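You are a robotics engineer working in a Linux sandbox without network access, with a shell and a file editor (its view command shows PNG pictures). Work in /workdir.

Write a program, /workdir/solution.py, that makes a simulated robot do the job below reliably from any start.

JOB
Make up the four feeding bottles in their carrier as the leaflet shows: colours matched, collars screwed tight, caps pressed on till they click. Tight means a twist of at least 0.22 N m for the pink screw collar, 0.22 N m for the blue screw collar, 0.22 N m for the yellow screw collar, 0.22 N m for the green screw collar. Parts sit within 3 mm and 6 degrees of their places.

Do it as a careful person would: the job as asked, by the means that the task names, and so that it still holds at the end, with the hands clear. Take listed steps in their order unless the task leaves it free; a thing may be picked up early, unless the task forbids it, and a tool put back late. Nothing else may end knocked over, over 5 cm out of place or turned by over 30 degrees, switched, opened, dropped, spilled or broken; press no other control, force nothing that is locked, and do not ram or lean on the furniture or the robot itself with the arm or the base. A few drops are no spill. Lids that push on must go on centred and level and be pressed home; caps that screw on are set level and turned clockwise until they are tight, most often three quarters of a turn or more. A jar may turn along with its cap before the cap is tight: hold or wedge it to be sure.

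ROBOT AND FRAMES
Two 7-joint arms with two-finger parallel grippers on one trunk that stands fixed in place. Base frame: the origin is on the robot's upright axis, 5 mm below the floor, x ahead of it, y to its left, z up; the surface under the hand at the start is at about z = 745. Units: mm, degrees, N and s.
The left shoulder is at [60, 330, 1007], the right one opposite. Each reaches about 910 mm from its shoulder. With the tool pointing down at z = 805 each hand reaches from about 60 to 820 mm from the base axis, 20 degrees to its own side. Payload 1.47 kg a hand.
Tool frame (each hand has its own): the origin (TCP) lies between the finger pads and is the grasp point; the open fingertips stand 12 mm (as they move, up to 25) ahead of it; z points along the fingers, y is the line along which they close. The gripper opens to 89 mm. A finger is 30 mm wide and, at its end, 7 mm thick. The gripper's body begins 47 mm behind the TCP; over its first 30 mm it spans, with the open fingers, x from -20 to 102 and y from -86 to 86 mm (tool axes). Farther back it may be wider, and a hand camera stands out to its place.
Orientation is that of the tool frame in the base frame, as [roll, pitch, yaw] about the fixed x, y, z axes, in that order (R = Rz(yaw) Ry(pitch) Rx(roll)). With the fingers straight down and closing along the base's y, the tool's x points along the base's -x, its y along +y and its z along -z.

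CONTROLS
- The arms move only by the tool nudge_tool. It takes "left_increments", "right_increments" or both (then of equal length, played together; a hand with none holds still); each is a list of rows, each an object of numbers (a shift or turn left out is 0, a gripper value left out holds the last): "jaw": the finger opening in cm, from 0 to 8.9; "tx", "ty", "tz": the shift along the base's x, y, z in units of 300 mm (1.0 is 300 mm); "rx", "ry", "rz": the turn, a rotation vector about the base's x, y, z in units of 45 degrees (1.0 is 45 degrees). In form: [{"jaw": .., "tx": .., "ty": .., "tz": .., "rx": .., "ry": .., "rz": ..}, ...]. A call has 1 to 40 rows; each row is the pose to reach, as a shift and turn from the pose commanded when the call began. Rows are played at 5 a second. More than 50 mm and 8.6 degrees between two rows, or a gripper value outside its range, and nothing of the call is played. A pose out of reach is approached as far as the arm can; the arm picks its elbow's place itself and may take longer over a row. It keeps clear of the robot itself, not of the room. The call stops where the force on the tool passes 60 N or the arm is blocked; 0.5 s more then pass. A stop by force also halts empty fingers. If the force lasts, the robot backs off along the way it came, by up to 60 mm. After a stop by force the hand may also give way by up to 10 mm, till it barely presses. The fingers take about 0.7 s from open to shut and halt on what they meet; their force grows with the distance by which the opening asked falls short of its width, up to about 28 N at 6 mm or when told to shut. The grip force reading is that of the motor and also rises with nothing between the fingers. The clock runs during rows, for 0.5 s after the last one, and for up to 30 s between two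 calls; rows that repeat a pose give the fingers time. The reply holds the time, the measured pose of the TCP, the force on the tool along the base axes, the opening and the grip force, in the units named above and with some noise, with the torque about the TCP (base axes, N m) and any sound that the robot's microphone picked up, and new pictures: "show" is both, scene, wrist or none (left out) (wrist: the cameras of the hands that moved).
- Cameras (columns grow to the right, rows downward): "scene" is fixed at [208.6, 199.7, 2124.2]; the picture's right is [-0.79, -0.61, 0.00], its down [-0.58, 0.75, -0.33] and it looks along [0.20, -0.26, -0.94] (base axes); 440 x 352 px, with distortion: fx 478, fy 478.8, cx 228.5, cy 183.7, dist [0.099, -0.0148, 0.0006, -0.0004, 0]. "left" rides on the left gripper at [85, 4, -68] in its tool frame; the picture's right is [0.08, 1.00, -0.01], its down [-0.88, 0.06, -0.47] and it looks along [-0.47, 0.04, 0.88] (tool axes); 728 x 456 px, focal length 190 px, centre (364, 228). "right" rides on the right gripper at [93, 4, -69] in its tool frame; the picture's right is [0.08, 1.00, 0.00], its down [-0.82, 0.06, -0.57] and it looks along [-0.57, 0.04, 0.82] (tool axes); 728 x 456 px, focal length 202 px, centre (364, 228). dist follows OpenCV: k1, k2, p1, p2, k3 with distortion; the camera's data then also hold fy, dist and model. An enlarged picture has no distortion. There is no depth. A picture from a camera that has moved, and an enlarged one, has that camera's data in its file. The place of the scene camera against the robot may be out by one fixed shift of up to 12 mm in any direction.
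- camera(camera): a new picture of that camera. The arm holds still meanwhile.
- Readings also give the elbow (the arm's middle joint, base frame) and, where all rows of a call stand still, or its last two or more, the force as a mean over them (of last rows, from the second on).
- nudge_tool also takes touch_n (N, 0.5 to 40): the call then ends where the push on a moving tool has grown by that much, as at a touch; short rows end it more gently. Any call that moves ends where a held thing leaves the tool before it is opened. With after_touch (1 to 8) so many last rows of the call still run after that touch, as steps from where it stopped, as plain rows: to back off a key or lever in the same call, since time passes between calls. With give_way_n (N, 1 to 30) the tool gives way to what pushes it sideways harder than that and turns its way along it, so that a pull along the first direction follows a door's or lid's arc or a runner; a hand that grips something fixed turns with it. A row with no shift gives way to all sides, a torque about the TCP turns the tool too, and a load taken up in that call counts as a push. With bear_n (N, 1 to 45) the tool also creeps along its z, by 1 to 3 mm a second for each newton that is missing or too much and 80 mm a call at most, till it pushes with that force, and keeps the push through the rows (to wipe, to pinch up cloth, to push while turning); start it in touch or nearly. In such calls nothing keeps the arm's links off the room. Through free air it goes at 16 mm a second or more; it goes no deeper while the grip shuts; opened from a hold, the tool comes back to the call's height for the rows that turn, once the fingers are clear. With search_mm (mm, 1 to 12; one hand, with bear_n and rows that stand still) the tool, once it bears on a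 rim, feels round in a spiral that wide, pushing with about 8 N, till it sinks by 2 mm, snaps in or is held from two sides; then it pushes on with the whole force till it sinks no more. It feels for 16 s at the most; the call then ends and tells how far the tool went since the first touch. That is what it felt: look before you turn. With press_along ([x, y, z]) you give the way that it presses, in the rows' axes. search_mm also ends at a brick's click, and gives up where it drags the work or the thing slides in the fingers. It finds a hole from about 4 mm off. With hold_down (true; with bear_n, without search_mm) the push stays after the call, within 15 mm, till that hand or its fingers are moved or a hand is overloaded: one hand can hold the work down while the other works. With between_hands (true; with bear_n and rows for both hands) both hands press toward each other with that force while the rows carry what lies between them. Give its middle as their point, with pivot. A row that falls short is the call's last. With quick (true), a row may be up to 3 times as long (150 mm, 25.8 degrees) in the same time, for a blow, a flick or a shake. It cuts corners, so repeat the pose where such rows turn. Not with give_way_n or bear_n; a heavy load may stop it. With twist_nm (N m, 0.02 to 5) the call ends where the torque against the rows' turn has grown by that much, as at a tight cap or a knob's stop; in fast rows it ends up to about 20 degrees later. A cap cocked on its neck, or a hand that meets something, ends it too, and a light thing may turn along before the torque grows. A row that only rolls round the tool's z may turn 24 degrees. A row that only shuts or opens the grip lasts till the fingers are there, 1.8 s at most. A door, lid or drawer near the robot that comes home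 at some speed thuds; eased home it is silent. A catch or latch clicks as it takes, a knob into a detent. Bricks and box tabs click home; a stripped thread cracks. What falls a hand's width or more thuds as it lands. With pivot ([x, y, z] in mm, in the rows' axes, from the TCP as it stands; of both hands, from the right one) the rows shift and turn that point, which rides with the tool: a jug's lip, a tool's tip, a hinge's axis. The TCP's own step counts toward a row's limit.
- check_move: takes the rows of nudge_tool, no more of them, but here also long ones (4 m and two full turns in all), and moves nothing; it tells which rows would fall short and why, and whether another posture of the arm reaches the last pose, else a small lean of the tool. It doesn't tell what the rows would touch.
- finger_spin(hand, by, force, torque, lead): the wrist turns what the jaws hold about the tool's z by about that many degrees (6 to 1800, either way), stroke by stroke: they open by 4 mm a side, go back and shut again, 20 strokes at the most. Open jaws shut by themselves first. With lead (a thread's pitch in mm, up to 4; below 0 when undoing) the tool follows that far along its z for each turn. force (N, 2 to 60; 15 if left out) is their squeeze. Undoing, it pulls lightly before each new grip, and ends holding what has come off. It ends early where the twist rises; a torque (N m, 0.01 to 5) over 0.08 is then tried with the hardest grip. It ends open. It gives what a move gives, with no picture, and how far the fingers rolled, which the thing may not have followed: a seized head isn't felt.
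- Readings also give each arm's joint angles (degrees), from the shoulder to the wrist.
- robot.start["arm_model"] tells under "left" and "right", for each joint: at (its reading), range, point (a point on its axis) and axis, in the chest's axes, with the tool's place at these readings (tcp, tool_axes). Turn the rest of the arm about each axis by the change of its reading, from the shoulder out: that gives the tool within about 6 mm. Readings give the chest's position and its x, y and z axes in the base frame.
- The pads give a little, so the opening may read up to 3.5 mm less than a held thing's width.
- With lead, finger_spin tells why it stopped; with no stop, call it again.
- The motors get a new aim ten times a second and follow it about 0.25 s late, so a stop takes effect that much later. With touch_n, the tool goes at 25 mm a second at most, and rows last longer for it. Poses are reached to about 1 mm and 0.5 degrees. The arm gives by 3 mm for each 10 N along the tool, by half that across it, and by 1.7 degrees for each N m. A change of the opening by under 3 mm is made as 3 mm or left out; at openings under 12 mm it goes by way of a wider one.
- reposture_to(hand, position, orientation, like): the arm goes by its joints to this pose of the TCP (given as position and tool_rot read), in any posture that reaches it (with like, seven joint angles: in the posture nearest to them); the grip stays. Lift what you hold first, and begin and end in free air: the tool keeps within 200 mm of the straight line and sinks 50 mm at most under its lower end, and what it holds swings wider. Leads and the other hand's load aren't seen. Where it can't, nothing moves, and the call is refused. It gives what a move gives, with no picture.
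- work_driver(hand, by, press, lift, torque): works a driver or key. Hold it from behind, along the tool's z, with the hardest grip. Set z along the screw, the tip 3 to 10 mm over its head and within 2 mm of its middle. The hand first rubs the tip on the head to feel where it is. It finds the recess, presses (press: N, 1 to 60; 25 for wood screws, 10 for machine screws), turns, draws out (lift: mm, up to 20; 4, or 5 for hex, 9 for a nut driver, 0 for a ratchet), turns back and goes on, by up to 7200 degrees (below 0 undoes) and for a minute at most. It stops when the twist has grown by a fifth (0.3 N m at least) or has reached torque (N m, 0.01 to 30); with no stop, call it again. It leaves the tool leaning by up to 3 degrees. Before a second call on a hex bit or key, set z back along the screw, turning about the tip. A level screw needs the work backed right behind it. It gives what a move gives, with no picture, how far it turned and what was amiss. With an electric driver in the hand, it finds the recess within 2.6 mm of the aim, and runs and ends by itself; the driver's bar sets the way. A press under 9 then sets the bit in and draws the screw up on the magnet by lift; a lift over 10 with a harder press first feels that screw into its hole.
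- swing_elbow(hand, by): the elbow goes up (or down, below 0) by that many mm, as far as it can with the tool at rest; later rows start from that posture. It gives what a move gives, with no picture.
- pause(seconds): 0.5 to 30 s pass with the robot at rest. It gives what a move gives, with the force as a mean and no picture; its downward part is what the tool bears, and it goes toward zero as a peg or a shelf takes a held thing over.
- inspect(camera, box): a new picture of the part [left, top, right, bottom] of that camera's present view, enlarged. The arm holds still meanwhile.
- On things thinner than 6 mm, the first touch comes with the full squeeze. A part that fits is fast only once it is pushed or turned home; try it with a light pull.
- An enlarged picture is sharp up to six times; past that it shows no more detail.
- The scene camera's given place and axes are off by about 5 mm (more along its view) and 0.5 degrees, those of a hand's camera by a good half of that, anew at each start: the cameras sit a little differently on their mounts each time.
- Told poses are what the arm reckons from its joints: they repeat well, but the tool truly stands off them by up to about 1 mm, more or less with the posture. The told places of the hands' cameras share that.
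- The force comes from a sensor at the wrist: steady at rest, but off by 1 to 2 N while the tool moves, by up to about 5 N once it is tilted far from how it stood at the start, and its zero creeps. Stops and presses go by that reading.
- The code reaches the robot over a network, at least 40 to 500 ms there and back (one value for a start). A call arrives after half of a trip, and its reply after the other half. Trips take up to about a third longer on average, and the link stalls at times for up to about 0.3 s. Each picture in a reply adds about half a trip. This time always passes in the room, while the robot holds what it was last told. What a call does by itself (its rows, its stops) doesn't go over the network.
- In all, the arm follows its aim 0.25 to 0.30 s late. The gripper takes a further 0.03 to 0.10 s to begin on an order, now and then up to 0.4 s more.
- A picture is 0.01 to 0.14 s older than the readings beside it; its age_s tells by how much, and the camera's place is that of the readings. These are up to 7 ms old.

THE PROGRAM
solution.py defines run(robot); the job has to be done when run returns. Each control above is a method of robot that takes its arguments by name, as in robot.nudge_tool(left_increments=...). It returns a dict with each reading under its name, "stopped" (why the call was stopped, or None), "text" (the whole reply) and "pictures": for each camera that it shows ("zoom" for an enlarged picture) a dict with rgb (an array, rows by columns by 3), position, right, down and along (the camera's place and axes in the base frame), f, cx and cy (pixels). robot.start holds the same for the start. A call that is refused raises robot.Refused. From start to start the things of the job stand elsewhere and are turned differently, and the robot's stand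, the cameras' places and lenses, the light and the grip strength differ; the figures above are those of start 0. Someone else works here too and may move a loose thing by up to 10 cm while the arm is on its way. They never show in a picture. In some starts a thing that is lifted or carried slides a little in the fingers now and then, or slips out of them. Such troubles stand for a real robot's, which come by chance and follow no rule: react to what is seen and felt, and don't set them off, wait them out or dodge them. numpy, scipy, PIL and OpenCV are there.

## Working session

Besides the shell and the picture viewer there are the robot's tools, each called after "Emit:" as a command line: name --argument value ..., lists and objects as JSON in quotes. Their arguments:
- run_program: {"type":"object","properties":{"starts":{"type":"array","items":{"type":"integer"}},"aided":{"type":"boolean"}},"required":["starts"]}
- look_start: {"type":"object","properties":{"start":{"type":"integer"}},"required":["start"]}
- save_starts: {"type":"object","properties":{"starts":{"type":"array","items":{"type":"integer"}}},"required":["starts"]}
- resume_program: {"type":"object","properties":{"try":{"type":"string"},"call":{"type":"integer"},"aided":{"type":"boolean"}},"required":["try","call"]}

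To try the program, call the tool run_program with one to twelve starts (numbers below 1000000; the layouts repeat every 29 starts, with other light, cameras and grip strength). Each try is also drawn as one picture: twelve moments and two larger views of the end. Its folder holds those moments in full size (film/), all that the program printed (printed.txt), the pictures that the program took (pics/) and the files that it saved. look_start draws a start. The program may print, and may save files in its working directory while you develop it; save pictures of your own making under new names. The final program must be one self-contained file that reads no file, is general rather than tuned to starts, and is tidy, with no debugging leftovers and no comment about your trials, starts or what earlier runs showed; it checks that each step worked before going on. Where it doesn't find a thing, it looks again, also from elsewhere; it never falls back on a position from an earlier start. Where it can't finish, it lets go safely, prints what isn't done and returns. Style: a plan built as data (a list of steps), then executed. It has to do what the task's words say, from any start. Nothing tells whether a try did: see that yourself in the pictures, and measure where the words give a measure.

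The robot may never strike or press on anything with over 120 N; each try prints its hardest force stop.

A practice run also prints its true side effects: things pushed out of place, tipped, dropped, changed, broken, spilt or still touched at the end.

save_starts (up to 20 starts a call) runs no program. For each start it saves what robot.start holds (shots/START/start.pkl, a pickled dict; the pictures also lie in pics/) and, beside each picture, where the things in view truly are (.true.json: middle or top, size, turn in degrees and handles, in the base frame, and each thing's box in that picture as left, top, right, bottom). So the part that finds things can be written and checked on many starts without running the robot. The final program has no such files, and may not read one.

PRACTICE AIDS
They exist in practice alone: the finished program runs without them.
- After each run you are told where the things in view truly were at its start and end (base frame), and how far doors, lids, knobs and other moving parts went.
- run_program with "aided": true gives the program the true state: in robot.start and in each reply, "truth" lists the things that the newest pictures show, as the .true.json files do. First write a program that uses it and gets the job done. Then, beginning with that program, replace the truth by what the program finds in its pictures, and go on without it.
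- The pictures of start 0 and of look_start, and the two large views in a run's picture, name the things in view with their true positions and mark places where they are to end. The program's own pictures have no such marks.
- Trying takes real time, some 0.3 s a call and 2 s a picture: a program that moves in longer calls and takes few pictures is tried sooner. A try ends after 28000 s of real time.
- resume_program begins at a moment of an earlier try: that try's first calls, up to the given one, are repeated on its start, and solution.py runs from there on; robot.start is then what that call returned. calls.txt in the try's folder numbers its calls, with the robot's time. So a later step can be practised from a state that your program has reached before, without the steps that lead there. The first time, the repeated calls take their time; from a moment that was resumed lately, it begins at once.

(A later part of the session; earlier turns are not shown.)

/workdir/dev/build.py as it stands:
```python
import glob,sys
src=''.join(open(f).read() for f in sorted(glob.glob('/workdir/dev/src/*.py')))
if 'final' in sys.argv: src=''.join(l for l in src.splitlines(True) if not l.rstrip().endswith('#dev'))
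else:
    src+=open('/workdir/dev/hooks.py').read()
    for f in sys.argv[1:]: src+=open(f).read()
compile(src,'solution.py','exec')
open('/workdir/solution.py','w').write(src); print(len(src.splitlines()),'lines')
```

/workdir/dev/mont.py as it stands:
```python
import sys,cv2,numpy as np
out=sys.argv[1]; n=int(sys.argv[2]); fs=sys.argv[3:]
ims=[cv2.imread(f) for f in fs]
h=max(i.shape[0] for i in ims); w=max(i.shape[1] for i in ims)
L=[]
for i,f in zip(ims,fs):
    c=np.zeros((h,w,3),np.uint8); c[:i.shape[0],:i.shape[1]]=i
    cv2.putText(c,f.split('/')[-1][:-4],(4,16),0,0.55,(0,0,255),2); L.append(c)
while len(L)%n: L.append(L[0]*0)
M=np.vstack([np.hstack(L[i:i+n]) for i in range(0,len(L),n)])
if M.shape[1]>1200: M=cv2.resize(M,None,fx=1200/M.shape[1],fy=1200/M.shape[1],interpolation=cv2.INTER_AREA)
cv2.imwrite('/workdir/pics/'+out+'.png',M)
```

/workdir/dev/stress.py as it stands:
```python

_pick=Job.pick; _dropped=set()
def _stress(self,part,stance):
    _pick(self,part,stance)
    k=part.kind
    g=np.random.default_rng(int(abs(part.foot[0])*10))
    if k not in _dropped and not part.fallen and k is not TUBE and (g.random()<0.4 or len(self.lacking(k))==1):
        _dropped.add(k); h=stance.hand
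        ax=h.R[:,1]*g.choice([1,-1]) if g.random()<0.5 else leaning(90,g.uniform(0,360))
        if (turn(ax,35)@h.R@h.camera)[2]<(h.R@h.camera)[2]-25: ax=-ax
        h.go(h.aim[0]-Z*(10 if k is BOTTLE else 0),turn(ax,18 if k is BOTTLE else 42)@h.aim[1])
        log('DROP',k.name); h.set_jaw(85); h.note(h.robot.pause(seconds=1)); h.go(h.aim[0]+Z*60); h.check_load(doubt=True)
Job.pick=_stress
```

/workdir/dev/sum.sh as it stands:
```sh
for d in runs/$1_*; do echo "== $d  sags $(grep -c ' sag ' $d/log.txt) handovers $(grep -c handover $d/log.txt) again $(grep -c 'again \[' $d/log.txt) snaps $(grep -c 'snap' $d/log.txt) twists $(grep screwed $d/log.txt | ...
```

```bash
cd /workdir && sed -i 's/ and k is not TUBE and / and /' dev/stress.py && python3 dev/build.py dev/stress.py
```

```text
2059 lines
```

Emit:
run_program --starts '[58,60,62,64,67,70,76,82]'

```text
start 58: the program ran to its end; ended at 2784 s after 1091 calls; force stops 0; side effects: none; picture: runs/031_start58/film.png
truly, at the start (base frame, mm): bottle carrier middle [597.0, -92.0, 764.0], turned -107.0 degrees; pink feeding bottle middle [685.0, 91.0, 808.0], turned 176.0 degrees; vent tube middle [678.0, 184.0, 790.0], turned -57.0 degrees; latex teat middle [547.0, 180.0, 770.0], turned 160.0 degrees; blue feeding bottle middle [642.0, -289.0, 808.0], turned -137.0 degrees; vent tube middle [628.0, 132.0, 790.0], turned -80.0 degrees; latex teat middle [468.0, 119.0, 770.0], turned -125.0 degrees; yellow feeding bottle middle [686.0, 255.0, 808.0], turned 19.0 degrees; vent tube middle [657.0, -409.0, 764.0], turned -23.0 degrees; latex teat middle [519.0, -357.0, 770.0], turned 152.0 degrees; green feeding bottle middle [631.0, -509.0, 808.0], turned 166.0 degrees; vent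 tube middle [569.0, -410.0, 790.0], turned 117.0 degrees; latex teat middle [403.0, -407.0, 770.0], turned -157.0 degrees; pink screw collar middle [529.0, -291.0, 762.0], turned -56.0 degrees; teat cap middle [616.0, 210.0, 771.0], turned -95.0 degrees; blue screw collar middle [531.0, 276.0, 762.0], turned 90.0 degrees
truly, at the end (base frame, mm): bottle carrier middle [597.0, -92.0, 764.0], turned -107.0 degrees; pink feeding bottle middle [659.0, -60.0, 815.0], turned 120.0 degrees; vent tube middle [537.0, -123.0, 848.0], turned -58.0 degrees; latex teat middle [565.0, -31.0, 896.0], turned 179.0 degrees; blue feeding bottle middle [630.0, -153.0, 815.0], turned -118.0 degrees; vent tube middle [566.0, -31.0, 848.0], turned -121.0 degrees; latex teat middle [536.0, -123.0, 896.0], turned 50.0 degrees; yellow feeding bottle middle [566.0, -31.0, 815.0], turned -11.0 degrees; vent tube middle [659.0, -59.0, 848.0], turned 114.0 degrees; latex teat middle [659.0, -59.0, 896.0], turned 123.0 degrees; green feeding bottle middle [536.0, -124.0, 815.0], turned -159.0 degrees; vent tube middle [630.0, -153.0, 848.0], turned 144.0 degrees; latex teat middle [630.0, -152.0, 896.0], turned -130.0 degrees; pink screw collar middle [659.0, -60.0, 873.0], turned -140.0 degrees; teat cap middle [566.0, -31.0, 900.0], turned -105.0 degrees; blue screw collar middle [630.0, -153.0, 873.0], turned -47.0 degrees
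stand the bottles in their pockets: the bottle slipped out of the left hand
put in the vent tubes: the tube needs another grip
put in the vent tubes: the tube is not seen in the fingers
put in the vent tubes: the tube slipped out of the left hand
put on the teats: the teat slipped out of the right hand
screw on the collars: the collar slipped out of the right hand
press on the caps: the cap slipped out of the right hand
All four bottles are made up.

start 60: the program ran to its end; ended at 2238 s after 1076 calls; force stops 0; side effects: none; picture: runs/031_start60/film.png
truly, at the start (base frame, mm): bottle carrier middle [527.0, 11.0, 749.0], turned -97.0 degrees; pink feeding bottle middle [494.0, -359.0, 790.0], turned -173.0 degrees; vent tube middle [632.0, 283.0, 773.0], turned -14.0 degrees; latex teat middle [482.0, 314.0, 754.0], turned -91.0 degrees; blue feeding bottle middle [531.0, -170.0, 790.0], turned 158.0 degrees; vent tube middle [571.0, 250.0, 773.0], turned -23.0 degrees; latex teat middle [426.0, 270.0, 754.0], turned 67.0 degrees; yellow feeding bottle middle [637.0, 398.0, 790.0], turned 133.0 degrees; vent tube middle [535.0, -280.0, 749.0], turned -43.0 degrees; latex teat middle [378.0, -269.0, 754.0], turned -67.0 degrees; green feeding bottle middle [641.0, 217.0, 790.0], turned 49.0 degrees; vent tube middle [438.0, -289.0, 773.0], turned -16.0 degrees; latex teat middle [312.0, -265.0, 754.0], turned -75.0 degrees; pink screw collar middle [315.0, -196.0, 746.0], turned 18.0 degrees; teat cap middle [581.0, 322.0, 755.0], turned -4.0 degrees; blue screw collar middle [431.0, 381.0, 746.0], turned -103.0 degrees
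truly, at the end (base frame, mm): bottle carrier middle [528.0, 11.0, 749.0], turned -97.0 degrees; pink feeding bottle middle [581.0, 51.0, 796.0], turned -135.0 degrees; vent tube middle [569.0, -41.0, 828.0], turned -14.0 degrees; latex teat middle [581.0, 51.0, 873.0], turned -160.0 degrees; blue feeding bottle middle [569.0, -41.0, 796.0], turned 168.0 degrees; vent tube middle [488.0, 62.0, 828.0], turned 114.0 degrees; latex teat middle [569.0, -40.0, 873.0], turned 72.0 degrees; yellow feeding bottle middle [488.0, 62.0, 796.0], turned 91.0 degrees; vent tube middle [581.0, 50.0, 828.0], turned 112.0 degrees; latex teat middle [488.0, 62.0, 873.0], turned -28.0 degrees; green feeding bottle middle [476.0, -29.0, 796.0], turned -51.0 degrees; vent tube middle [476.0, -30.0, 828.0], turned 124.0 degrees; latex teat middle [476.0, -30.0, 873.0], turned -58.0 degrees; pink screw collar middle [581.0, 51.0, 852.0], turned 17.0 degrees; teat cap middle [581.0, 51.0, 878.0], turned -74.0 degrees; blue screw collar middle [569.0, -41.0, 852.0], turned 113.0 degrees
stand the bottles in their pockets: the bottle slipped out of the left hand
stand the bottles in their pockets: there is no clear spot to look from
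put in the vent tubes: the tube slipped out of the right hand
put on the teats: the teat is not where it was seen
put on the teats: the teat slipped out of the left hand
screw on the collars: the collar slipped out of the left hand
press on the caps: the cap slipped out of the right hand
All four bottles are made up.

start 62: the program ran to its end; ended at 2083 s after 1006 calls; force stops 0; side effects: none; picture: runs/031_start62/film.png
truly, at the start (base frame, mm): bottle carrier middle [597.0, -51.0, 763.0], turned -69.0 degrees; pink feeding bottle middle [610.0, -277.0, 802.0], turned -100.0 degrees; vent tube middle [637.0, 254.0, 786.0], turned 12.0 degrees; latex teat middle [496.0, 265.0, 768.0], turned 120.0 degrees; blue feeding bottle middle [637.0, 319.0, 802.0], turned 52.0 degrees; vent tube middle [552.0, 199.0, 786.0], turned -79.0 degrees; latex teat middle [446.0, 224.0, 768.0], turned -71.0 degrees; yellow feeding bottle middle [610.0, 148.0, 802.0], turned 78.0 degrees; vent tube middle [703.0, -378.0, 759.0], turned 40.0 degrees; latex teat middle [481.0, -367.0, 768.0], turned 108.0 degrees; green feeding bottle middle [633.0, -413.0, 802.0], turned -80.0 degrees; vent tube middle [567.0, -382.0, 786.0], turned 35.0 degrees; latex teat middle [431.0, -405.0, 768.0], turned 146.0 degrees; pink screw collar middle [409.0, -305.0, 761.0], turned 35.0 degrees; teat cap middle [571.0, 298.0, 769.0], turned 38.0 degrees; blue screw collar middle [497.0, 331.0, 761.0], turned 68.0 degrees
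truly, at the end (base frame, mm): bottle carrier middle [599.0, -50.0, 763.0], turned -68.0 degrees; pink feeding bottle middle [624.0, 6.0, 808.0], turned -61.0 degrees; vent tube middle [575.0, -108.0, 838.0], turned -18.0 degrees; latex teat middle [624.0, 6.0, 881.0], turned -173.0 degrees; blue feeding bottle middle [657.0, -75.0, 808.0], turned 62.0 degrees; vent tube middle [542.0, -25.0, 838.0], turned 143.0 degrees; latex teat middle [657.0, -75.0, 881.0], turned -153.0 degrees; yellow feeding bottle middle [541.0, -26.0, 808.0], turned 50.0 degrees; vent tube middle [624.0, 6.0, 838.0], turned 101.0 degrees; latex teat middle [575.0, -108.0, 881.0], turned 52.0 degrees; green feeding bottle middle [575.0, -108.0, 808.0], turned -45.0 degrees; vent tube middle [657.0, -75.0, 838.0], turned 65.0 degrees; latex teat middle [541.0, -25.0, 881.0], turned -170.0 degrees; pink screw collar middle [624.0, 6.0, 861.0], turned 169.0 degrees; teat cap middle [624.0, 6.0, 885.0], turned 8.0 degrees; blue screw collar middle [657.0, -75.0, 861.0], turned 143.0 degrees
stand the bottles in their pockets: the bottle slipped out of the left hand
put in the vent tubes: the tube slipped out of the left hand
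put on the teats: the teat slipped out of the right hand
screw on the collars: the collar slipped out of the left hand
press on the caps: the cap slipped out of the right hand
All four bottles are made up.

start 64: the program ran to its end; ended at 2363 s after 1035 calls; force stops 0; side effects: none; picture: runs/031_start64/film.png
truly, at the start (base frame, mm): bottle carrier middle [537.0, 56.0, 758.0], turned -85.0 degrees; pink feeding bottle middle [649.0, -120.0, 801.0], turned 176.0 degrees; vent tube middle [691.0, 280.0, 756.0], turned -121.0 degrees; latex teat middle [501.0, 319.0, 763.0], turned -12.0 degrees; blue feeding bottle middle [616.0, 426.0, 801.0], turned 2.0 degrees; vent tube middle [554.0, 295.0, 783.0], turned 93.0 degrees; latex teat middle [440.0, 248.0, 763.0], turned -150.0 degrees; yellow feeding bottle middle [670.0, -286.0, 801.0], turned 135.0 degrees; vent tube middle [737.0, -171.0, 754.0], turned 76.0 degrees; latex teat middle [524.0, -230.0, 763.0], turned 64.0 degrees; green feeding bottle middle [633.0, 233.0, 801.0], turned -175.0 degrees; vent tube middle [599.0, -265.0, 783.0], turned -109.0 degrees; latex teat middle [469.0, -272.0, 763.0], turned -177.0 degrees; pink screw collar middle [440.0, -212.0, 755.0], turned -71.0 degrees; teat cap middle [558.0, 374.0, 765.0], turned 179.0 degrees; blue screw collar middle [433.0, 334.0, 755.0], turned -5.0 degrees
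truly, at the end (base frame, mm): bottle carrier middle [537.0, 56.0, 758.0], turned -85.0 degrees; pink feeding bottle middle [580.0, 108.0, 808.0], turned -91.0 degrees; vent tube middle [486.0, 100.0, 840.0], turned -17.0 degrees; latex teat middle [590.0, 11.0, 888.0], turned -54.0 degrees; blue feeding bottle middle [590.0, 11.0, 808.0], turned -38.0 degrees; vent tube middle [580.0, 108.0, 840.0], turned -111.0 degrees; latex teat middle [485.0, 101.0, 888.0], turned 2.0 degrees; yellow feeding bottle middle [485.0, 101.0, 808.0], turned -175.0 degrees; vent tube middle [590.0, 12.0, 840.0], turned 180.0 degrees; latex teat middle [493.0, 4.0, 888.0], turned 74.0 degrees; green feeding bottle middle [494.0, 3.0, 808.0], turned 155.0 degrees; vent tube middle [494.0, 3.0, 840.0], turned -79.0 degrees; latex teat middle [580.0, 108.0, 888.0], turned -137.0 degrees; pink screw collar middle [580.0, 108.0, 866.0], turned 154.0 degrees; teat cap middle [590.0, 11.0, 892.0], turned 141.0 degrees; blue screw collar middle [590.0, 11.0, 866.0], turned -171.0 degrees
stand the bottles in their pockets: the bottle slipped out of the right hand
put in the vent tubes: the tube slipped out of the left hand
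put on the teats: the teat slipped out of the left hand
put on the teats: no teat was found that a hand can take
put on the teats: the teat needs another grip
screw on the collars: the collar slipped out of the left hand
press on the caps: the cap slipped out of the right hand
All four bottles are made up.

start 67: the program ran to its end; ended at 2193 s after 1063 calls; force stops 0; side effects: none; picture: runs/031_start67/film.png
truly, at the start (base frame, mm): bottle carrier middle [567.0, 150.0, 765.0], turned 90.0 degrees; pink feeding bottle middle [678.0, -34.0, 804.0], turned -87.0 degrees; vent tube middle [689.0, 437.0, 763.0], turned 66.0 degrees; latex teat middle [526.0, 427.0, 769.0], turned 59.0 degrees; blue feeding bottle middle [649.0, 509.0, 804.0], turned 101.0 degrees; vent tube middle [575.0, 381.0, 788.0], turned -132.0 degrees; latex teat middle [466.0, 351.0, 769.0], turned 118.0 degrees; yellow feeding bottle middle [674.0, 334.0, 804.0], turned 97.0 degrees; vent tube middle [809.0, -208.0, 761.0], turned -159.0 degrees; latex teat middle [559.0, -156.0, 769.0], turned 165.0 degrees; green feeding bottle middle [698.0, -189.0, 804.0], turned 149.0 degrees; vent tube middle [635.0, -158.0, 788.0], turned -35.0 degrees; latex teat middle [480.0, -192.0, 769.0], turned 116.0 degrees; pink screw collar middle [561.0, -57.0, 762.0], turned 139.0 degrees; teat cap middle [620.0, 437.0, 771.0], turned 116.0 degrees; blue screw collar middle [460.0, 461.0, 762.0], turned 92.0 degrees
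truly, at the end (base frame, mm): bottle carrier middle [567.0, 150.0, 765.0], turned 90.0 degrees; pink feeding bottle middle [523.0, 107.0, 810.0], turned -76.0 degrees; vent tube middle [523.0, 107.0, 840.0], turned 61.0 degrees; latex teat middle [612.0, 107.0, 883.0], turned -11.0 degrees; blue feeding bottle middle [523.0, 196.0, 810.0], turned 61.0 degrees; vent tube middle [612.0, 107.0, 840.0], turned -163.0 degrees; latex teat middle [611.0, 194.0, 883.0], turned 108.0 degrees; yellow feeding bottle middle [612.0, 107.0, 810.0], turned 66.0 degrees; vent tube middle [612.0, 194.0, 840.0], turned 154.0 degrees; latex teat middle [523.0, 107.0, 883.0], turned 150.0 degrees; green feeding bottle middle [612.0, 194.0, 810.0], turned 177.0 degrees; vent tube middle [524.0, 196.0, 840.0], turned -79.0 degrees; latex teat middle [524.0, 196.0, 883.0], turned 99.0 degrees; pink screw collar middle [523.0, 107.0, 863.0], turned -42.0 degrees; teat cap middle [612.0, 194.0, 887.0], turned 96.0 degrees; blue screw collar middle [523.0, 196.0, 863.0], turned -130.0 degrees
stand the bottles in their pockets: the bottle slipped out of the right hand
put in the vent tubes: the tube slipped out of the right hand
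put on the teats: the teat slipped out of the left hand
put on the teats: the fingers missed the teat
screw on the collars: the collar slipped out of the left hand
press on the caps: the cap slipped out of the left hand
All four bottles are made up.

start 70: the program ran to its end; ended at 827 s after 313 calls; force stops 0; side effects: fb bottle pink on the floor; picture: runs/031_start70/film.png
truly, at the start (base frame, mm): bottle carrier middle [496.0, 41.0, 763.0], turned -5.0 degrees; pink feeding bottle middle [583.0, -300.0, 801.0], turned 80.0 degrees; vent tube middle [577.0, 299.0, 785.0], turned 123.0 degrees; latex teat middle [431.0, 327.0, 768.0], turned 41.0 degrees; blue feeding bottle middle [571.0, -171.0, 801.0], turned -110.0 degrees; vent tube middle [492.0, 241.0, 785.0], turned 99.0 degrees; latex teat middle [367.0, 308.0, 768.0], turned -76.0 degrees; yellow feeding bottle middle [583.0, 383.0, 801.0], turned 179.0 degrees; vent tube middle [677.0, -252.0, 759.0], turned -120.0 degrees; latex teat middle [453.0, -248.0, 768.0], turned 139.0 degrees; green feeding bottle middle [558.0, 239.0, 801.0], turned 19.0 degrees; vent tube middle [520.0, -272.0, 785.0], turned -102.0 degrees; latex teat middle [370.0, -276.0, 768.0], turned -70.0 degrees; pink screw collar middle [387.0, 388.0, 761.0], turned -108.0 degrees; teat cap middle [529.0, 334.0, 769.0], turned 89.0 degrees; blue screw collar middle [438.0, -165.0, 761.0], turned 154.0 degrees
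truly, at the end (base frame, mm): bottle carrier middle [496.0, 41.0, 763.0], turned -5.0 degrees; pink feeding bottle middle [718.0, -1406.0, 32.0], turned -133.0 degrees; vent tube middle [577.0, 299.0, 785.0], turned 123.0 degrees; latex teat middle [431.0, 327.0, 768.0], turned 41.0 degrees; blue feeding bottle middle [543.0, 79.0, 807.0], turned -90.0 degrees; vent tube middle [492.0, 241.0, 785.0], turned 99.0 degrees; latex teat middle [367.0, 308.0, 768.0], turned -76.0 degrees; yellow feeding bottle middle [450.0, 4.0, 807.0], turned 159.0 degrees; vent tube middle [678.0, -252.0, 759.0], turned -120.0 degrees; latex teat middle [453.0, -248.0, 768.0], turned 139.0 degrees; green feeding bottle middle [534.0, -5.0, 807.0], turned -61.0 degrees; vent tube middle [520.0, -272.0, 785.0], turned -102.0 degrees; latex teat middle [370.0, -276.0, 768.0], turned -70.0 degrees; pink screw collar middle [387.0, 388.0, 761.0], turned -108.0 degrees; teat cap middle [529.0, 334.0, 769.0], turned 89.0 degrees; blue screw collar middle [438.0, -165.0, 761.0], turned 154.0 degrees
stand the bottles in their pockets: the bottle slipped out of the right hand
stand the bottles in their pockets: no bottle was found that a hand can take
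stand the bottles in their pockets: no bottle was found that a hand can take
stand the bottles in their pockets: no bottle was found that a hand can take
stand the bottles in their pockets: no bottle was found that a hand can take
stand the bottles in their pockets: no bottle was found that a hand can take
stand the bottles in their pockets: no bottle was found that a hand can take
Not done: the pink pocket (no bottle, no tube, no teat, no collar, no cap, not screwed tight, not clicked shut)
Not done: the blue pocket (no tube, no teat, no collar, no cap, not screwed tight, not clicked shut)
Not done: the green pocket (no tube, no teat, no collar, no cap, not screwed tight, not clicked shut)
Not done: the yellow pocket (no tube, no teat, no collar, no cap, not screwed tight, not clicked shut)

start 76: the program ran to its end; ended at 2407 s after 1073 calls; force stops 0; side effects: none; picture: runs/031_start76/film.png
truly, at the start (base frame, mm): bottle carrier middle [440.0, 109.0, 753.0], turned 18.0 degrees; pink feeding bottle middle [454.0, 546.0, 791.0], turned -41.0 degrees; vent tube middle [492.0, 440.0, 753.0], turned 136.0 degrees; latex teat middle [348.0, 397.0, 757.0], turned 66.0 degrees; blue feeding bottle middle [539.0, -242.0, 791.0], turned -137.0 degrees; vent tube middle [432.0, 380.0, 775.0], turned 159.0 degrees; latex teat middle [305.0, 335.0, 757.0], turned 38.0 degrees; yellow feeding bottle middle [498.0, -64.0, 791.0], turned -129.0 degrees; vent tube middle [726.0, -70.0, 749.0], turned 10.0 degrees; latex teat middle [412.0, -211.0, 757.0], turned 124.0 degrees; green feeding bottle middle [497.0, 378.0, 791.0], turned -53.0 degrees; vent tube middle [483.0, -221.0, 775.0], turned -21.0 degrees; latex teat middle [369.0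, -259.0, 757.0], turned -159.0 degrees; pink screw collar middle [332.0, -178.0, 750.0], turned 79.0 degrees; teat cap middle [413.0, 477.0, 759.0], turned -60.0 degrees; blue screw collar middle [374.0, -123.0, 750.0], turned 85.0 degrees
truly, at the end (base frame, mm): bottle carrier middle [441.0, 109.0, 753.0], turned 18.0 degrees; pink feeding bottle middle [387.0, 137.0, 797.0], turned -101.0 degrees; vent tube middle [497.0, 81.0, 826.0], turned -8.0 degrees; latex teat middle [469.0, 164.0, 868.0], turned 15.0 degrees; blue feeding bottle middle [469.0, 164.0, 797.0], turned -88.0 degrees; vent tube middle [414.0, 54.0, 826.0], turned 109.0 degrees; latex teat middle [415.0, 54.0, 868.0], turned -12.0 degrees; yellow feeding bottle middle [414.0, 54.0, 797.0], turned -109.0 degrees; vent tube middle [469.0, 164.0, 826.0], turned 95.0 degrees; latex teat middle [497.0, 81.0, 868.0], turned 163.0 degrees; green feeding bottle middle [497.0, 81.0, 797.0], turned -149.0 degrees; vent tube middle [387.0, 137.0, 826.0], turned -43.0 degrees; latex teat middle [388.0, 137.0, 868.0], turned -85.0 degrees; pink screw collar middle [387.0, 137.0, 849.0], turned 179.0 degrees; teat cap middle [497.0, 81.0, 873.0], turned -110.0 degrees; blue screw collar middle [469.0, 164.0, 849.0], turned -138.0 degrees
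stand the bottles in their pockets: the bottle slipped out of the left hand
put in the vent tubes: the tube slipped out of the right hand
put on the teats: the teat slipped out of the left hand
put on the teats: the teat needs another grip
screw on the collars: the collar is not where it was seen
screw on the collars: the collar slipped out of the left hand
press on the caps: the cap slipped out of the left hand
All four bottles are made up.

start 82: the program ran to its end; ended at 2239 s after 1012 calls; force stops 0; side effects: none; picture: runs/031_start82/film.png
truly, at the start (base frame, mm): bottle carrier middle [615.0, 80.0, 755.0], turned -3.0 degrees; pink feeding bottle middle [612.0, -246.0, 798.0], turned 23.0 degrees; vent tube middle [664.0, 379.0, 780.0], turned -43.0 degrees; latex teat middle [505.0, 367.0, 760.0], turned -23.0 degrees; blue feeding bottle middle [662.0, 472.0, 798.0], turned -166.0 degrees; vent tube middle [601.0, 344.0, 780.0], turned -106.0 degrees; latex teat middle [464.0, 317.0, 760.0], turned -74.0 degrees; yellow feeding bottle middle [688.0, 270.0, 798.0], turned -39.0 degrees; vent tube middle [755.0, -139.0, 750.0], turned 124.0 degrees; latex teat middle [486.0, -158.0, 760.0], turned 91.0 degrees; green feeding bottle middle [635.0, -121.0, 798.0], turned -166.0 degrees; vent tube middle [541.0, -194.0, 780.0], turned -179.0 degrees; latex teat middle [417.0, -200.0, 760.0], turned -133.0 degrees; pink screw collar middle [523.0, 452.0, 752.0], turned 52.0 degrees; teat cap middle [602.0, 414.0, 761.0], turned 168.0 degrees; blue screw collar middle [431.0, 396.0, 752.0], turned 146.0 degrees
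truly, at the end (base frame, mm): bottle carrier middle [615.0, 80.0, 755.0], turned -3.0 degrees; pink feeding bottle middle [569.0, 132.0, 805.0], turned 52.0 degrees; vent tube middle [662.0, 28.0, 838.0], turned -86.0 degrees; latex teat middle [564.0, 32.0, 886.0], turned 27.0 degrees; blue feeding bottle middle [666.0, 126.0, 805.0], turned 164.0 degrees; vent tube middle [667.0, 127.0, 838.0], turned -125.0 degrees; latex teat middle [569.0, 132.0, 886.0], turned -92.0 degrees; yellow feeding bottle middle [564.0, 33.0, 805.0], turned -60.0 degrees; vent tube middle [569.0, 131.0, 838.0], turned 122.0 degrees; latex teat middle [661.0, 28.0, 886.0], turned 131.0 degrees; green feeding bottle middle [662.0, 28.0, 805.0], turned -89.0 degrees; vent tube middle [564.0, 32.0, 838.0], turned 2.0 degrees; latex teat middle [666.0, 126.0, 886.0], turned -105.0 degrees; pink screw collar middle [569.0, 132.0, 864.0], turned 162.0 degrees; teat cap middle [666.0, 126.0, 890.0], turned 138.0 degrees; blue screw collar middle [666.0, 126.0, 864.0], turned -56.0 degrees
stand the bottles in their pockets: the bottle slipped out of the right hand
put in the vent tubes: the tube slipped out of the right hand
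put on the teats: the teat slipped out of the left hand
screw on the collars: the collar slipped out of the left hand
press on the caps: the cap slipped out of the left hand
All four bottles are made up.
```

```bash
cd /workdir; bash dev/sum.sh 031 160; grep -h "DROP\|scrutiny" runs/031_*/log.txt | cut -c1-140
```

```text
== runs/031_start58  sags 8 handovers 4 again 13 snaps 4 twists 0.85 0.59 0.52 0.84 
 238.1 TROUBLE stand the bottles in their pockets the bottle slipped out of the left hand
 689.0 TROUBLE put in the vent tubes the tube needs another grip
 756.2 TROUBLE put in the vent tubes the tube is not seen in the fingers
 984.7    told left ['heard: thud']
 990.2 TROUBLE put in the vent tubes the tube slipped out of the left hand
1215.4 TROUBLE put on the teats the teat slipped out of the right hand
1768.8 TROUBLE screw on the collars the collar slipped out of the right hand
2637.0 TROUBLE press on the caps the cap slipped out of the right hand
== runs/031_start60  sags 14 handovers 2 again 3 snaps 4 twists 0.61 0.70 0.56 0.57 
 295.0 TROUBLE stand the bottles in their pockets the bottle slipped out of the left hand
 390.9 TROUBLE stand the bottles in their pockets there is no clear spot to look from
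 682.9 TROUBLE put in the vent tubes the tube slipped out of the right hand
 844.9 TROUBLE put on the teats the teat is not where it was seen
 945.9 TROUBLE put on the teats the teat slipped out of the left hand
1199.7 TROUBLE screw on the collars the collar slipped out of the left hand
1964.1 TROUBLE press on the caps the cap slipped out of the right hand
== runs/031_start62  sags 7 handovers 1 again 4 snaps 4 twists 0.89 0.67 0.70 0.57 
 304.7 TROUBLE stand the bottles in their pockets the bottle slipped out of the left hand
 556.6    told left ['heard: thud']
 560.8 TROUBLE put in the vent tubes the tube slipped out of the left hand
 709.3    told right ['stopped in row 1 (right hand): the held thing left the tool; the commanded pose is now the measured one']
 760.7 TROUBLE put on the teats the teat slipped out of the right hand
 849.2    told left ['stopped in row 1 (left hand): the held thing left the tool; the commanded pose is now the measured one']
1326.5 TROUBLE screw on the collars the collar slipped out of the left hand
1930.7 TROUBLE press on the caps the cap slipped out of the right hand
== runs/031_start64  sags 13 handovers 2 again 7 snaps 4 twists 1.05 0.97 0.91 0.97 
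 258.7 TROUBLE stand the bottles in their pockets the bottle slipped out of the right hand
 608.8    told left ['heard: thud']
 614.2 TROUBLE put in the vent tubes the tube slipped out of the left hand
 890.4 TROUBLE put on the teats the teat slipped out of the left hand
1053.9 TROUBLE put on the teats no teat was found that a hand can take
1144.1 TROUBLE put on the teats the teat needs another grip
1223.9 TROUBLE screw on the collars the collar slipped out of the left hand
2184.5 TROUBLE press on the caps the cap slipped out of the right hand
== runs/031_start67  sags 15 handovers 2 again 0 snaps 4 twists 0.76 0.64 0.67 0.61 
 197.7 TROUBLE stand the bottles in their pockets the bottle slipped out of the right hand
 604.6    told right ['heard: thud']
 608.6 TROUBLE put in the vent tubes the tube slipped out of the right hand
 767.0 TROUBLE put on the teats the teat slipped out of the left hand
 928.8 TROUBLE put on the teats the fingers missed the teat
1106.7 TROUBLE screw on the collars the collar slipped out of the left hand
1981.4 TROUBLE press on the caps the cap slipped out of the left hand
== runs/031_start70  sags 12 handovers 0 again 0 snaps 0 twists 
 269.9    told right ['heard: thud']
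 271.1    told right ['heard: thud']
 272.7 TROUBLE stand the bottles in their pockets the bottle slipped out of the right hand
 392.8 TROUBLE stand the bottles in their pockets no bottle was found that a hand can take
 449.4 TROUBLE stand the bottles in their pockets no bottle was found that a hand can take
 535.3 TROUBLE stand the bottles in their pockets no bottle was found that a hand can take
 621.6 TROUBLE stand the bottles in their pockets no bottle was found that a hand can take
 704.4 TROUBLE stand the bottles in their pockets no bottle was found that a hand can take
 791.2 TROUBLE stand the bottles in their pockets no bottle was found that a hand can take
== runs/031_start76  sags 12 handovers 2 again 5 snaps 4 twists 0.60 0.64 0.63 0.52 
 226.0 TROUBLE stand the bottles in their pockets the bottle slipped out of the left hand
 598.2    told right ['heard: thud']
 602.6 TROUBLE put in the vent tubes the tube slipped out of the right hand
 834.0 TROUBLE put on the teats the teat slipped out of the left hand
1008.9 TROUBLE put on the teats the teat needs another grip
1108.3 TROUBLE screw on the collars the collar is not where it was seen
1209.1 TROUBLE screw on the collars the collar slipped out of the left hand
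2047.0 TROUBLE press on the caps the cap slipped out of the left hand
== runs/031_start82  sags 12 handovers 3 again 6 snaps 4 twists 0.70 0.71 0.81 0.83 
 261.6 TROUBLE stand the bottles in their pockets the bottle slipped out of the right hand
 640.2    told right ['heard: thud']
 644.6 TROUBLE put in the vent tubes the tube slipped out of the right hand
 894.9 TROUBLE put on the teats the teat slipped out of the left hand
 988.7    told left ['stopped in row 1 (left hand): the held thing left the tool; the commanded pose is now the measured one']
1120.6 TROUBLE screw on the collars the collar slipped out of the left hand
1946.0 TROUBLE press on the caps the cap slipped out of the left hand
 231.0 DROP bottle
 485.5 scrutiny [ 642.3 -289.   809.3] 0.22 0.53 [ 642.3 -289.   809.4] 0.23 0.53
 982.8 DROP tube
1208.1 DROP teat
1761.8 DROP collar
2630.0 DROP cap
 289.8 DROP bottle
 499.8 scrutiny [630.5 225.5 791.3] 0.09 0.54 [630.5 225.5 791.3] 0.09 0.54
 677.6 DROP tube
 844.9 scrutiny [ 379.7 -269.3  754.1] 0.36 0.01 [ 412.  -274.5  761.1] 73.17 0.09
 940.1 DROP teat
1194.5 DROP collar
1959.1 DROP cap
 299.3 DROP bottle
 555.2 DROP tube
 755.3 DROP teat
1321.2 DROP collar
1925.4 DROP cap
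 252.7 DROP bottle
 607.4 DROP tube
 884.3 DROP teat
1144.1 scrutiny [441.2 285.1 763.7] 0.91 0.22 [441.9 290.6 766.1] 90.21 0.71
1217.9 DROP collar
2178.3 DROP cap
 192.3 DROP bottle
 603.1 DROP tube
 761.7 DROP teat
1101.3 DROP collar
1976.1 DROP cap
 267.3 DROP bottle
 203.4 scrutiny [497.1 378.1 792.2] 0.10 0.52 [497.1 378.1 792.2] 0.10 0.52
 220.3 DROP bottle
 320.8 scrutiny [517.6 384.8 792.2] 0.08 0.51 [517.6 384.8 792.2] 0.11 0.51
 596.6 DROP tube
 828.2 DROP teat
1008.9 scrutiny [ 345.9 -225.2  759.8] 12.41 0.33 [ 342.4 -230.   752.5] 118.62 0.67
1108.3 scrutiny [857.1 -66.7 761.7] 81.74 0.10 [835.9 -65.1 763. ] 105.78 0.27
1203.4 DROP collar
2041.1 DROP cap
 255.9 DROP bottle
 638.8 DROP tube
 889.2 DROP teat
1114.6 DROP collar
1940.4 DROP cap
```

```bash
cd /workdir && f(){ echo "--- $1"; awk -v a=$2 -v b=$3 '$1>a && $1<b' runs/031_start$1/log.txt | grep -v "snug\|stroke\|unsteady\|sag\|swung\|carrier\|$4" | cut -c1-170; }; f 58 660 860 "stock c\|stock te\|shows teat"; f 60 355 470 "stock c\|stock t\|shows tube"; f 62 695 716 zzz; f 76 1070 1195 "stock cap\|shows cap\|stock t";  grep "stock collar" runs/031_start76/log.txt | awk '$1>880 && $1<1100'
```

```text
--- 58
 664.0 placed tube left -0.0 [-0.1 -0.3 -0. ] [-2.  -0.2  2.9]
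 671.1 top tube pink [-0.2  0.1 -0.1] tilt 0.3
 671.1 shows tube teal [657.9 -60.1 807.4] tilt 0.3 match 0.61 colour 0.91
 671.1 STEP 9 put in the vent tubes 0 cpu 175
 671.1 choice 8.60 [681.8 151.8 755.1] 75.53 left 90.00 21.13 170 2.08 green
 689.0 shows tube teal [682.6 151.5 754.3] tilt 74.6 match 0.82 colour 0.71
 689.0 TROUBLE put in the vent tubes the tube needs another grip
 689.0 STEP 10 put in the vent tubes 1 cpu 180
 689.0 choice 8.83 [682.6 151.5 754.3] 74.61 left 90.00 21.13 180 1.78 green
 698.4 shows tube teal [682.8 151.5 754.2] tilt 74.6 match 0.82 colour 0.75
 705.6 grasp tube width 21.1 opening 21.1 force 28.1
 708.1 handover [ 451.5  -30.2 1062.2] [0.9 0.4 0. ] [ 484.9  -32.  1065. ] [-0.3  0.7 -0.6] [ 72.5  15.   -1.9 115.8 -86.1  94.   -9.2] [ 13.9   9.3   0.8 100.5  49.   8
 727.4 load [-0.2  0.1 -0.3] lean 0.4 0.83 0.83
 727.4 shows tube teal [ 457.    26.6 1011.1] tilt 50.0 match 0.83 colour 0.50
 729.9 shows tube teal [ 457.1   26.8 1011.9] tilt 50.3 match 0.82 colour 0.94
 737.4 grasp tube width 45.0 opening 44.8 force 27.6
 754.1 load [-5.  -1.1 -1.7] lean 2.2 0.17 0.28
 754.1 shows tube teal [ 528.5 -126.5  909.6] tilt 2.2 match 0.28 colour 0.64
 756.2 TROUBLE put in the vent tubes the tube is not seen in the fingers
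 769.8    short right [ 615.  -477.1  773.4] [ 615.6 -477.4  776.3] 0.60
 846.5 shows tube teal [ 629.5 -153.5  806.9] tilt 0.4 match 0.25 colour 0.04
 846.5 shows tube teal [ 535.3 -123.9  806.7] tilt 0.1 match 0.13 colour 0.00
 846.5 shows tube teal [564.9 -29.8 808.7] tilt 0.2 match 0.22 colour 0.00
 846.5 stock tube teal [ 569.1 -409.3  790.2] tilt 1 match 0.57
 846.5 stock tube teal [626.6 133.2 790.6] tilt 1 match 0.55
 846.5 stock tube teal [ 619.1 -417.2  765. ] tilt 75 match 0.38
 846.5 missing []
 846.5 STEP 11 put in the vent tubes 2 cpu 221
 846.5 choice 1.45 [ 603.7 -381.3  754.6] 75.17 right 45.00 23.26 190 0.16 green
--- 60
 383.4 shows bottle green [648.6 240.6 760.5] tilt 67.1 match 0.60 colour 0.92
 389.1 grasp bottle width 53.4 opening 53.5 force 27.6
 390.9 TROUBLE stand the bottles in their pockets there is no clear spot to look from
 401.6    short left [629.9 212.4 821.3] [629.8 212.5 824.1] 0.38
 461.1 stock bottle green [630.3 224.7 790.8] tilt 0 match 0.45
 461.1 missing []
 461.1 STEP 8 stand the bottles in their pockets 2 cpu 166
 461.1 choice 0.14 [630.3 224.7 735.2] 0.00 left 0.00 53.39 210 0.06 green
--- 62
 702.4 shows teat latex [445.9 223.2 749.9] tilt 0.1 match 0.86 colour 0.95
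 709.3    told right ['stopped in row 1 (right hand): the held thing left the tool; the commanded pose is now the measured one']
 709.3    short right [446.  223.4 779. ] [446.7 223.9 779.2] 0.30
 713.3 grasp teat width 30.4 opening 25.9 force 1.8
--- 76
1075.7 load [-0.5  0.4 -0.2] lean 0.1 0.68 0.68
1075.7 shows teat latex [361.8 156.1 901.6] tilt 0.0 match 0.68 colour 0.96
1077.4 shows tube teal [386.1 137.  790.9] tilt 0.0 match 0.70 colour 0.93
1082.3    short left [386.4 137.3 879.3] [386.5 136.8 887.8] 0.42
1082.3 placed teat left 7.8 [ 0.1 -0.5  7.8] [-0.5 -0.9  0.5]
1085.2    again [0. 0. 0.] left -0.5
1090.9 top teat pink [ 0.6 -0.6 -0.1] tilt 0.0
1090.9 shows teat latex [386.7 136.4 851.1] tilt 0.0 match 0.70 colour 0.96
1090.9 STEP 19 screw on the collars 0 cpu 244
1090.9 choice 5.39 [844.6 -70.5 761.7] 89.65 right 148.00 51.65 180 0.28 yellow
1108.3 scrutiny [857.1 -66.7 761.7] 81.74 0.10 [835.9 -65.1 763. ] 105.78 0.27
1108.3 shows collar yellow [846.4 -68.6 760.1] tilt 81.7 match 0.10 colour 0.45
1108.3 TROUBLE screw on the collars the collar is not where it was seen
1171.5 shows collar pink [385.8 137.  842.8] tilt 0.1 match 0.14 colour 0.05
1171.5 shows collar blue [474.7 163.2 837.5] tilt 1.4 match 0.27 colour 0.17
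1171.5 shows collar green [488.1  83.9 843.6] tilt 13.2 match 0.21 colour 0.00
1171.5 shows collar yellow [417.8  49.1 838.9] tilt 7.9 match 0.29 colour 0.64
1171.5 stock collar yellow [284.6 438.5 751.2] tilt 0 match 0.71
1171.5 stock collar blue [ 374.  -123.2  751.8] tilt 0 match 0.66
1171.5 stock collar pink [ 331.9 -177.6  751.8] tilt 0 match 0.61
1171.5 stock collar green [334.2 498.1 751.1] tilt 0 match 0.57
1171.5 missing []
1171.5 STEP 20 screw on the collars 1 cpu 264
1171.5 choice 0.73 [334.2 498.1 740.2] 0.00 left 22.00 51.65 260 0.28 green
1192.5 shows collar green [335.3 497.9 739.9] tilt 0.3 match 0.67 colour 0.71
 896.1 stock collar blue [ 374.1 -122.9  752.1] tilt 0 match 0.67
 896.1 stock collar pink [ 331.5 -177.3  751.8] tilt 0 match 0.59
 896.1 stock collar green [334.3 497.8 751.6] tilt 0 match 0.55
 896.1 stock collar yellow [855.2 -67.7 761.7] tilt 90 match 0.25
```

```bash
cd /workdir && ls runs/031_start58/k07[2-5]* && python3 dev/mont.py a 3 runs/031_start58/k07[2-5]*; sed -n '/def hand_over/,/def place/p' dev/src/g_job.py | grep -v "#dev"
```

```text
runs/031_start58/k0727_tube.jpg
runs/031_start58/k0729_tube.jpg
runs/031_start58/k0754_tube.jpg
    def hand_over(self, giver, colour):
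        """Pass a part to the other hand, in a grip from which that one can set it in place."""
        taker, part = self.other(giver), giver.load
        placing = {s.grip: s.cost for s in self.placings(taker, grips(part), part.kind, colour)[::-1]}
        meeting, options = np.array([470, 0, self.scene.table + 290]), []
        for axis in leaning(*grid([50, 70, 90, 110], 90 * taker.sign + np.array([-25, 0, 25])).T):
            shown = replace(part, axis=axis, foot=meeting - axis * height(part.kind) / 2)
            takes = self.stances(taker, shown, list(placing), aloft=True)[:60]
            for give in self.stances(giver, shown, [giver.held], aloft=True)[:16:2] if takes else ():
                apart = np.min([gap_between(np.array([take.balls(back, 4) for take in takes]), give.balls(0, 4))
                                for back in (0, 15, 40)], 0)
                options += [(give.cost + take.cost + take.grip.cost + placing[take.grip] + 3 * np.exp(-gap / 4),
                             give, take) for take, gap in zip(takes, apart) if gap > 2.5]
        if not options:
            self.put_back(giver)
            raise Rethink(f"the {part.kind.name} had to be laid down for another grip")
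        _, give, take = min(options, key=lambda option: option[0])
        way = -take.R[:, 2]
        self.travel(giver, give.p, give.R, give.q)
        self.travel(taker, take.p + way * 55, take.R, take.q, jaw=take.grip.width + SPARE)
        self.sight_load(giver)
        view = giver.load_view(self.look(taker, [giver.load.foot, giver.load.head], 40))
        seen = refit_either([view], giver.load, ((1.5, 1.5, 1.5), 1.5), ((5, 5, 5), 8))
        if not shows([view], seen):
            raise Trouble(f"the {part.kind.name} is not seen in the other hand")
        p, R = take.grip.pose(seen, take.R[:, 1])
        taker.go(p + way * 45, R)
        if taker.feel(p, R, way) > 2.5:
            taker.go(p + way * 70)
            raise Trouble("the hands met too early")
        try:
            self.grasp(taker, seen, take.grip)
            giver.let_go()
        finally:
            empty = giver if taker.held else taker
            empty.go(empty.aim[0] - empty.R[:, 2] * 80, pace=20)
        self.park(giver)
        return taker

    def place(self, hand, colour):
```

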